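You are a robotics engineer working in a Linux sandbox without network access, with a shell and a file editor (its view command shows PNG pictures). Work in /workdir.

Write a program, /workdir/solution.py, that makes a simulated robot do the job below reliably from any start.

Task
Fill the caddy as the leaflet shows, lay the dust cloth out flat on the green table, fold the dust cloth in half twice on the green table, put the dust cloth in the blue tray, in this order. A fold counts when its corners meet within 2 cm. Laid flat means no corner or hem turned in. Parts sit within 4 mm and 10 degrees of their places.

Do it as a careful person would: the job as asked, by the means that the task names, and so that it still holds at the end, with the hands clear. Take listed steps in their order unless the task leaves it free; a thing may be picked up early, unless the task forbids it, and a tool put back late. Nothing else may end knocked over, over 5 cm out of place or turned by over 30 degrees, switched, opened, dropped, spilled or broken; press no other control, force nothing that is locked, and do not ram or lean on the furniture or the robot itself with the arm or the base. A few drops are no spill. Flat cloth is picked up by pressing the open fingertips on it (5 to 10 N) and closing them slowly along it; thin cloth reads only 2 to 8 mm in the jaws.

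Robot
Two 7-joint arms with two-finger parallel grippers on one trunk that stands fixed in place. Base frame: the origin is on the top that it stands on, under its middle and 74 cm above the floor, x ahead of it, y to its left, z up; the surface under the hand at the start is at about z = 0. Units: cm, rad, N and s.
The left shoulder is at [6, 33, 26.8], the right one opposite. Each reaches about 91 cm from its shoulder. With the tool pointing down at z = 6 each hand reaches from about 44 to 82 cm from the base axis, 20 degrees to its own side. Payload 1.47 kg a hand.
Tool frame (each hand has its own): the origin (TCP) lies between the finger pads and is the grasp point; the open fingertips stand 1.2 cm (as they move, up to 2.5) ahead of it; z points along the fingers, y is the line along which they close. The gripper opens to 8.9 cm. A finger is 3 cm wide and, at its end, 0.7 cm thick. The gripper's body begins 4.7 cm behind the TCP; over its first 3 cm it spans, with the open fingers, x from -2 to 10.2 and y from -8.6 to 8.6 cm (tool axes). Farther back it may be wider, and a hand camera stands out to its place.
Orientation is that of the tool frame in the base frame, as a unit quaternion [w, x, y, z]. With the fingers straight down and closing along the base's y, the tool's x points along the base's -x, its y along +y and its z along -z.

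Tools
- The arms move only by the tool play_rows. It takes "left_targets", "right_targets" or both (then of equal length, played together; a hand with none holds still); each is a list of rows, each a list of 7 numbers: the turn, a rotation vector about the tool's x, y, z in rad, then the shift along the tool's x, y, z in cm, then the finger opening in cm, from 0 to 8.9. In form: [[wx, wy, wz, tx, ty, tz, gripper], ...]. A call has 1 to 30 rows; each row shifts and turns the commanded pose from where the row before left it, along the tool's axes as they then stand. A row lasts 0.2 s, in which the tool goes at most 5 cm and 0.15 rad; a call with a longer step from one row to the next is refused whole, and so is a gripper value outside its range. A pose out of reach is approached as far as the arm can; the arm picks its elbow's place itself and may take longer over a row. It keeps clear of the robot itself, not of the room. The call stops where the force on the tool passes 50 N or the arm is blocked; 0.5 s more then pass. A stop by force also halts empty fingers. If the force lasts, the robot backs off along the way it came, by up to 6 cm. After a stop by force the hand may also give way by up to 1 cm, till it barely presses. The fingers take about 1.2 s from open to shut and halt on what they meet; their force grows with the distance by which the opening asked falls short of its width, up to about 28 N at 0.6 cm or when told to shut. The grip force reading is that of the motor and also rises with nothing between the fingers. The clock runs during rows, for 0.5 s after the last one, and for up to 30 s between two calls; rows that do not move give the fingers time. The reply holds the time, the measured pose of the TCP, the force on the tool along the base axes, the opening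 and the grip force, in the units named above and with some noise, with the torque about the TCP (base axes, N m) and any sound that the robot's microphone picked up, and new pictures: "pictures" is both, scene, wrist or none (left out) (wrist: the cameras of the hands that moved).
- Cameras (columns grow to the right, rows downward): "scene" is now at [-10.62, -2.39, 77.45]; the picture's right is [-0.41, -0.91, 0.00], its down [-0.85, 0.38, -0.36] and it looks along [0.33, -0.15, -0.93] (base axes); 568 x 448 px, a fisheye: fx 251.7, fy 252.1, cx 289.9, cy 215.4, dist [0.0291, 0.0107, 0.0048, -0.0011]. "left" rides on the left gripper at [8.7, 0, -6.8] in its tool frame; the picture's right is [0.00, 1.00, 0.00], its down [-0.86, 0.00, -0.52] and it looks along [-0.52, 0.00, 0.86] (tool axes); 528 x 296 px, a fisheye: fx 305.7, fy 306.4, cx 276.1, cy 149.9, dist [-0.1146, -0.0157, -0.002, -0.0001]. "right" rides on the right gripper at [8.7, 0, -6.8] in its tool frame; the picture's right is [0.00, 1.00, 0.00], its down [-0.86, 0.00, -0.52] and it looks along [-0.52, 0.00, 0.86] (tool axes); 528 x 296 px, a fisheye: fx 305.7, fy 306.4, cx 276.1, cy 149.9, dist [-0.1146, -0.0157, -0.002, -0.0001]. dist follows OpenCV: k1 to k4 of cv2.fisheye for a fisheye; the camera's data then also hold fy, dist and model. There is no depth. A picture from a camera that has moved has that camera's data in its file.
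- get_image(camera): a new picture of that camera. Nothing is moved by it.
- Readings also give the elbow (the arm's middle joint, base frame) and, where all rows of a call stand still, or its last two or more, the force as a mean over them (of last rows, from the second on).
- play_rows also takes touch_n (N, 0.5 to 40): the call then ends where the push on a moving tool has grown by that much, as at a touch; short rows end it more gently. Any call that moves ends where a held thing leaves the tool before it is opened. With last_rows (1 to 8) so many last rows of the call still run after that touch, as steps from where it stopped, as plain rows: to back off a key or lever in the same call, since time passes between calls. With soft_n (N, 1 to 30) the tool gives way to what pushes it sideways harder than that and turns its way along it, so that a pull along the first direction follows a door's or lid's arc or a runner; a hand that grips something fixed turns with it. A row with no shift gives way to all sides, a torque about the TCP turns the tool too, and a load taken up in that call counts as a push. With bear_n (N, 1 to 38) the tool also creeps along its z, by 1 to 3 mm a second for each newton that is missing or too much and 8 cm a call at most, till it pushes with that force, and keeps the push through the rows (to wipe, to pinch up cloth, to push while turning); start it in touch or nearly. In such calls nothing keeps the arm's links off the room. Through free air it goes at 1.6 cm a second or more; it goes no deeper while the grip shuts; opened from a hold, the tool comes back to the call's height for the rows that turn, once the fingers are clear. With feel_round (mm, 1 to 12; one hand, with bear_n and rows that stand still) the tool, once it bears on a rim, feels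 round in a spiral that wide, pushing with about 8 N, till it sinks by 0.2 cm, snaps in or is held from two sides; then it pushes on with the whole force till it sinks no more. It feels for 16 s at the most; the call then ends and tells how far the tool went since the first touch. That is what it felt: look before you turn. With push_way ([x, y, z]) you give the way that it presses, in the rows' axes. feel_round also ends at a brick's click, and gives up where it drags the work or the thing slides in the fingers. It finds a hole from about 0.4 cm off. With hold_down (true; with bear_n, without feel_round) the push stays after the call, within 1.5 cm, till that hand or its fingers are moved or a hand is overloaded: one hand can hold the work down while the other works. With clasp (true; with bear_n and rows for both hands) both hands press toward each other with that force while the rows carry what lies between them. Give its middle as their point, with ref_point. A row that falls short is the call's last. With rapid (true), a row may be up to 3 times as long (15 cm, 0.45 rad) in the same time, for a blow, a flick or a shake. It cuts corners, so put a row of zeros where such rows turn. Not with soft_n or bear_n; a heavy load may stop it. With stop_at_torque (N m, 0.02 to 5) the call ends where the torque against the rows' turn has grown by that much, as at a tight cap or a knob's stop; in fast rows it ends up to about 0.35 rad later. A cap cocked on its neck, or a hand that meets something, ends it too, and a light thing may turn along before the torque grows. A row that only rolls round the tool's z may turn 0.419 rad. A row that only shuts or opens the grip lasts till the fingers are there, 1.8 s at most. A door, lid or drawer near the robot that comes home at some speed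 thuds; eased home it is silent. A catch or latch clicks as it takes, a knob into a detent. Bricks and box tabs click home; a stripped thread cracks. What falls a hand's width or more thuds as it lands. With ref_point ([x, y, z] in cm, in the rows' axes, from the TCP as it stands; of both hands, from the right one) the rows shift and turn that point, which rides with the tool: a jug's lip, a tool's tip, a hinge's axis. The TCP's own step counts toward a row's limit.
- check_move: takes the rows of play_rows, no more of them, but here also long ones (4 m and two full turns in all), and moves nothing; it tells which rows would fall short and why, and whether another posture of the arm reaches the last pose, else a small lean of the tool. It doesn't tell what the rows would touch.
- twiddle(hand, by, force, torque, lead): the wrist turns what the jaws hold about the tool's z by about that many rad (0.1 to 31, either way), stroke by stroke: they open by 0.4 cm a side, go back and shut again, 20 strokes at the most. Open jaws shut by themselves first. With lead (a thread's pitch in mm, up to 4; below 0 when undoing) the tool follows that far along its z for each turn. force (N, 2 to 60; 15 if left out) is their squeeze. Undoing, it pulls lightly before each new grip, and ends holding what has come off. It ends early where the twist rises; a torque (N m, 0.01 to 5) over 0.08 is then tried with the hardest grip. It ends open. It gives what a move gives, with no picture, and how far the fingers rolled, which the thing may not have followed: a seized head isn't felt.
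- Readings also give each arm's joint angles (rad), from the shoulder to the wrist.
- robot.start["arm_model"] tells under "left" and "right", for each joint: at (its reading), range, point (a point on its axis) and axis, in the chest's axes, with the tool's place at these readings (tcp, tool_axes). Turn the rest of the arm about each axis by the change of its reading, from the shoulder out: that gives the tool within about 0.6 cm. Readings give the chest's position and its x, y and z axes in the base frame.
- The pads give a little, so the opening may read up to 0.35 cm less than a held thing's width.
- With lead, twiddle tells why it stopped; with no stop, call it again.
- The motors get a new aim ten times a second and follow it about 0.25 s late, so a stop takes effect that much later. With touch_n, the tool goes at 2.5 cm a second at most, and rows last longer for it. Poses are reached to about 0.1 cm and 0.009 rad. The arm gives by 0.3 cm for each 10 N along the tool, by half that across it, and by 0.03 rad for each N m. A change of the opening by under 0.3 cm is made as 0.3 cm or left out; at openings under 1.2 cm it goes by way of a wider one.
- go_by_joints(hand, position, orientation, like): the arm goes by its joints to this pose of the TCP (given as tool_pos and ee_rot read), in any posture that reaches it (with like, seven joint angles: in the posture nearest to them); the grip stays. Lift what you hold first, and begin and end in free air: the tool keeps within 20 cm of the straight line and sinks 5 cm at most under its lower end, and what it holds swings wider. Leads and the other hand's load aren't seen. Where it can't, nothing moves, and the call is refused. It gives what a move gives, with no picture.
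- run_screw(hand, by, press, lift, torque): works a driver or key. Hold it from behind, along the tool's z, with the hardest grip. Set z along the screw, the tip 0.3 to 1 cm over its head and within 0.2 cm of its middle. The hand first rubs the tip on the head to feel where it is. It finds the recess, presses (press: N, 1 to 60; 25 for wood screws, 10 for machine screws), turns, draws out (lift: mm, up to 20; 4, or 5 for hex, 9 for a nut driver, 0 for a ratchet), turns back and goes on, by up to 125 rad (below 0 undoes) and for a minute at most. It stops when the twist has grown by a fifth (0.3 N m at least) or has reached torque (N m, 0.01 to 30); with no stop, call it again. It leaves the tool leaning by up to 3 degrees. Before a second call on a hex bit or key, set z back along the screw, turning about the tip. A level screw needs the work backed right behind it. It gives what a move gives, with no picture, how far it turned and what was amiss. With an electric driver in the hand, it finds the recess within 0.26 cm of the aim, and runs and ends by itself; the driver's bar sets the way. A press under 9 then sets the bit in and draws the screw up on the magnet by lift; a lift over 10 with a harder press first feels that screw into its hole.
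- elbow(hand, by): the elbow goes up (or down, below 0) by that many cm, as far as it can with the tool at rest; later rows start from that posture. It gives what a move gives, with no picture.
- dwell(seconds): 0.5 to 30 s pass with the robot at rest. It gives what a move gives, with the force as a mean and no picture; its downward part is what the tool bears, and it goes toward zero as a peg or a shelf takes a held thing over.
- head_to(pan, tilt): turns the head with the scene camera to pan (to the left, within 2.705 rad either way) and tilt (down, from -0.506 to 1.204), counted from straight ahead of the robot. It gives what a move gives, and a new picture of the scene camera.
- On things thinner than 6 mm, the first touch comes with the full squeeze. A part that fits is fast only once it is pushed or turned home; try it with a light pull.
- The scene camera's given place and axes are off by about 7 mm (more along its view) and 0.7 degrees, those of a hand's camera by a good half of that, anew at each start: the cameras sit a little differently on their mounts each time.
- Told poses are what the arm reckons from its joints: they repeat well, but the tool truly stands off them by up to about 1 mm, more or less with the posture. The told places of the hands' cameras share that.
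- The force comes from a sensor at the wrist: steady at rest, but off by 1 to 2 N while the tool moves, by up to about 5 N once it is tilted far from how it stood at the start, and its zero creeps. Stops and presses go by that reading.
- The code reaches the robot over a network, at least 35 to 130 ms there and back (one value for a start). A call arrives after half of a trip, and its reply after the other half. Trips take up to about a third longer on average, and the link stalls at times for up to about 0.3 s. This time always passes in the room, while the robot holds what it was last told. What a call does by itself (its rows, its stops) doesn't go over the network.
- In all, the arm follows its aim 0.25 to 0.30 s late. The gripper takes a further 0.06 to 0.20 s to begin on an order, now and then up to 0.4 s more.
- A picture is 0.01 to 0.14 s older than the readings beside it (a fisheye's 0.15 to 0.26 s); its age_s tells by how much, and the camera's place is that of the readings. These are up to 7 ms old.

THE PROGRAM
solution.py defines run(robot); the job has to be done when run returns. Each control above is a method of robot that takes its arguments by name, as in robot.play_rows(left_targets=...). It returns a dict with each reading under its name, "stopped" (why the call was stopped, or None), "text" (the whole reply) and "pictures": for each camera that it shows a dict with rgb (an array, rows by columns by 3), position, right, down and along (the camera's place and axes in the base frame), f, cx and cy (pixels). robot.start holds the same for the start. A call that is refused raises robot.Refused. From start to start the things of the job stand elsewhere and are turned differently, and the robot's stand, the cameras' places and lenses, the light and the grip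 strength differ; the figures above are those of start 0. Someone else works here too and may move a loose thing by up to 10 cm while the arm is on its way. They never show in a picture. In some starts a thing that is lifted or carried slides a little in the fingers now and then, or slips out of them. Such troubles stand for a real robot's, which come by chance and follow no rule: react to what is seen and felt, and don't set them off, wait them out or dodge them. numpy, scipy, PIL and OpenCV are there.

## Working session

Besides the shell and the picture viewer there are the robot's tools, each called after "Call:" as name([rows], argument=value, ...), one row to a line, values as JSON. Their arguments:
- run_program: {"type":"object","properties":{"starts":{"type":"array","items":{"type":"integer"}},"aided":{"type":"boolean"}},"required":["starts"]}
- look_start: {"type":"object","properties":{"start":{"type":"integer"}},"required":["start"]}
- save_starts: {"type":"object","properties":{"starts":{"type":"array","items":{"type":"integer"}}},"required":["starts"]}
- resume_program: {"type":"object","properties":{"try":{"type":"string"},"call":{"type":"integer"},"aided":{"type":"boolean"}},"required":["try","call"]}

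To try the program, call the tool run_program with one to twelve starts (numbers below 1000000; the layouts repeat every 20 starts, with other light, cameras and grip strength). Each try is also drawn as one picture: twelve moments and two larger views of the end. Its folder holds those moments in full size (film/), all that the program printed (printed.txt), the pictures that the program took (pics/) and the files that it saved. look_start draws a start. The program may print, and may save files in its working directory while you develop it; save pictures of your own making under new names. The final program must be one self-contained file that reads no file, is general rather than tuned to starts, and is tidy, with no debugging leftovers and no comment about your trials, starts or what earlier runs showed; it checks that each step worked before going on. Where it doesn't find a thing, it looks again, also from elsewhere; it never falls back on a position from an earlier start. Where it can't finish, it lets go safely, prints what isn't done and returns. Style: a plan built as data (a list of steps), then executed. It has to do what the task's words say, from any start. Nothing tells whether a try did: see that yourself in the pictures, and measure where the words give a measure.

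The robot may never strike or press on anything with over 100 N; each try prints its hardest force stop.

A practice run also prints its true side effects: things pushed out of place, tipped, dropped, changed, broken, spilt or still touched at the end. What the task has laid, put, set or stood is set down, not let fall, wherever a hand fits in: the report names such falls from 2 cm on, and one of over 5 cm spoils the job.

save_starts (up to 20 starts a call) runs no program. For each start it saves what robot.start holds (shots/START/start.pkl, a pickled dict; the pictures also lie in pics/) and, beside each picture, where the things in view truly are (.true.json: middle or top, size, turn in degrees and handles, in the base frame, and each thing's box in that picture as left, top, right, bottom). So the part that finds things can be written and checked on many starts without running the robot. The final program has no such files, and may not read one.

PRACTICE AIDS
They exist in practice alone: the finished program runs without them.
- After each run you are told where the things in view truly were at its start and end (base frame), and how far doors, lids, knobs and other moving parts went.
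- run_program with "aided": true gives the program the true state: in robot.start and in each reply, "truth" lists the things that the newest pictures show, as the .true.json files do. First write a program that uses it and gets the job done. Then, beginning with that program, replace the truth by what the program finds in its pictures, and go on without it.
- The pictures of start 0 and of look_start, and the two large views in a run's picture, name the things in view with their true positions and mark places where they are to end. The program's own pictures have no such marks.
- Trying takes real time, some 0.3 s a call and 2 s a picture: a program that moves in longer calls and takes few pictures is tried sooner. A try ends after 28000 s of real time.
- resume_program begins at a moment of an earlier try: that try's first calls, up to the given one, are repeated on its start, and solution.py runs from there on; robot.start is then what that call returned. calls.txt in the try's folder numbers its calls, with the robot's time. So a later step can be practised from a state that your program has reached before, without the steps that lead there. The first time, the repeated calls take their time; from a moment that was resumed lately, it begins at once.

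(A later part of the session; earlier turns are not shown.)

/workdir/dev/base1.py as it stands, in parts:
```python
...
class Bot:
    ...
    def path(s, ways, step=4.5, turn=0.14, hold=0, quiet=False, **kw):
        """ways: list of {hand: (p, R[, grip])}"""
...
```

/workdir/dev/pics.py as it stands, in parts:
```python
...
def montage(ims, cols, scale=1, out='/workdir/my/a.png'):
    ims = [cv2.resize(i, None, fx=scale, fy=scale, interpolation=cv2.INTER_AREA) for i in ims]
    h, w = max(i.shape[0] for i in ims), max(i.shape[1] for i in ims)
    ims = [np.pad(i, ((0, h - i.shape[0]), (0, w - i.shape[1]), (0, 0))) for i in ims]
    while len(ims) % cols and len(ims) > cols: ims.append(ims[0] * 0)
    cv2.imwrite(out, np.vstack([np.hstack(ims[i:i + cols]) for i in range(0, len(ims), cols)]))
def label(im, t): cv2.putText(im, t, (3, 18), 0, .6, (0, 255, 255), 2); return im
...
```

```bash
cd /workdir; python3 - <<'EOF'
import sys, glob, cv2; sys.path.insert(0, '/workdir/dev')
from pics import montage, label
ims = []
for d, n in (('071_start215', 111), ('071_start213', 98)):
    fs = [f for f in sorted(glob.glob('/workdir/runs/%s/pics/*_right.png' % d), key=lambda f: int(f.split('/')[-1].split('_')[0])) if 12 < int(f.split('/')[-1].split('_')[0]) <= n]
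    ims += [label(cv2.imread(f), d[-3:] + ' ' + f.split('/')[-1][:3]) for f in fs]
montage(ims, 6, 0.55)
EOF
```

```text
(no output)
```

View /workdir/my/a.png

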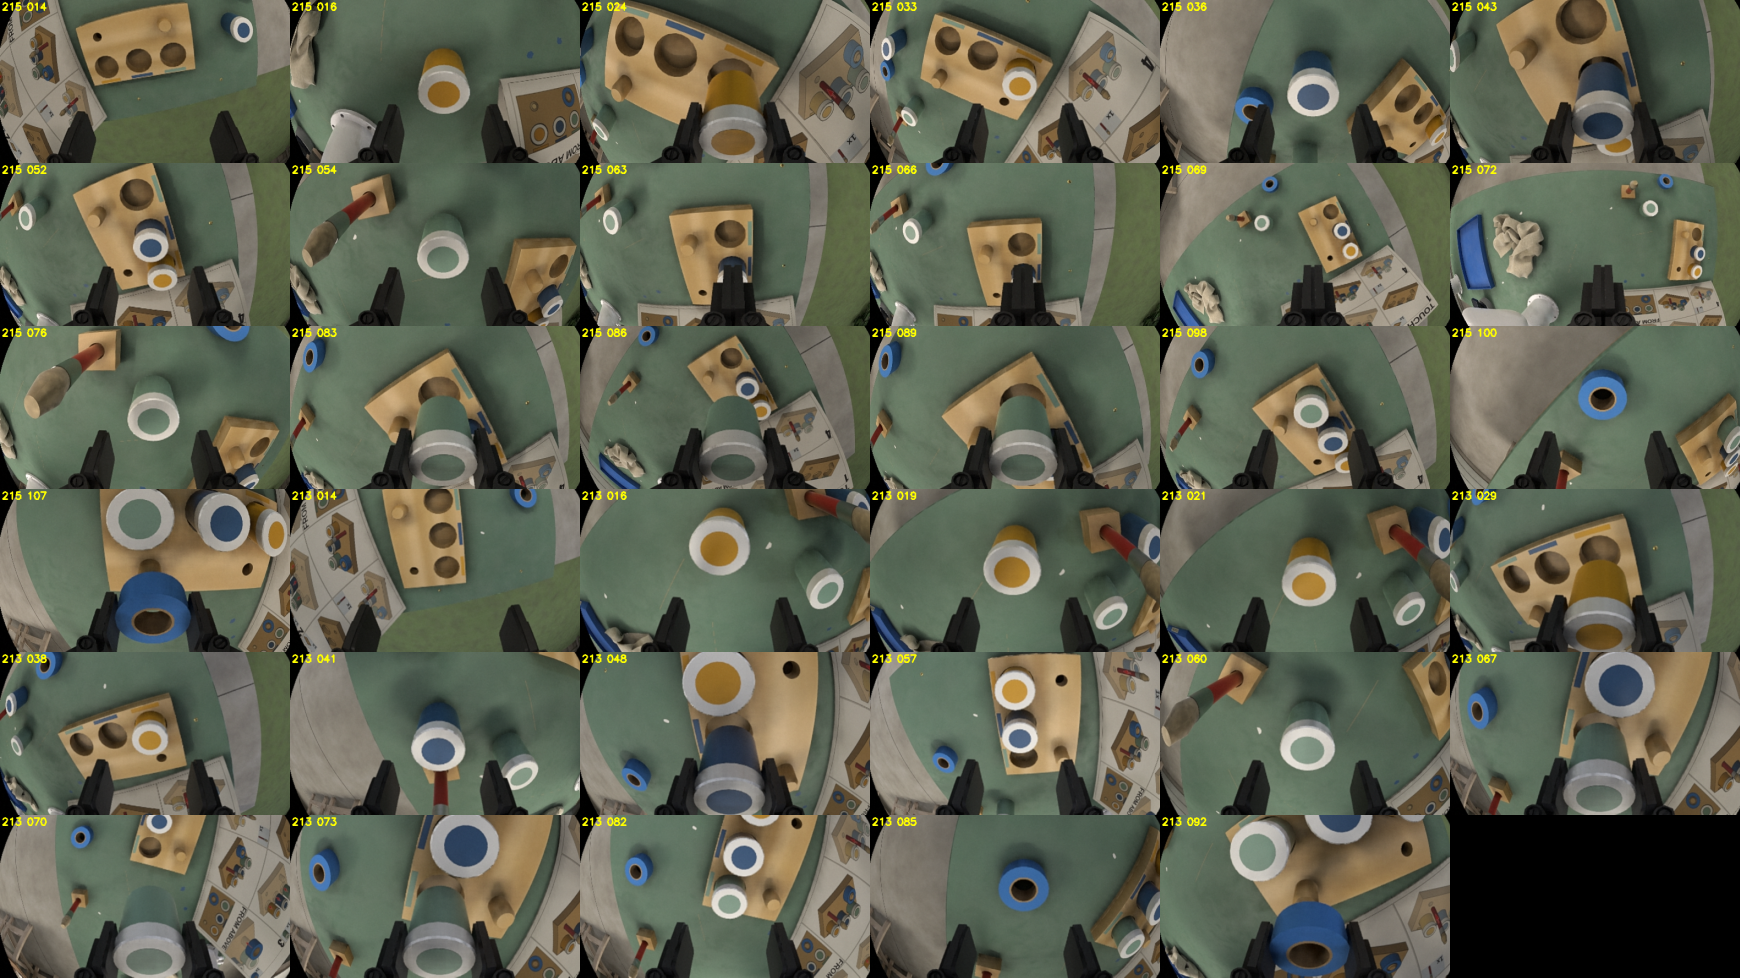

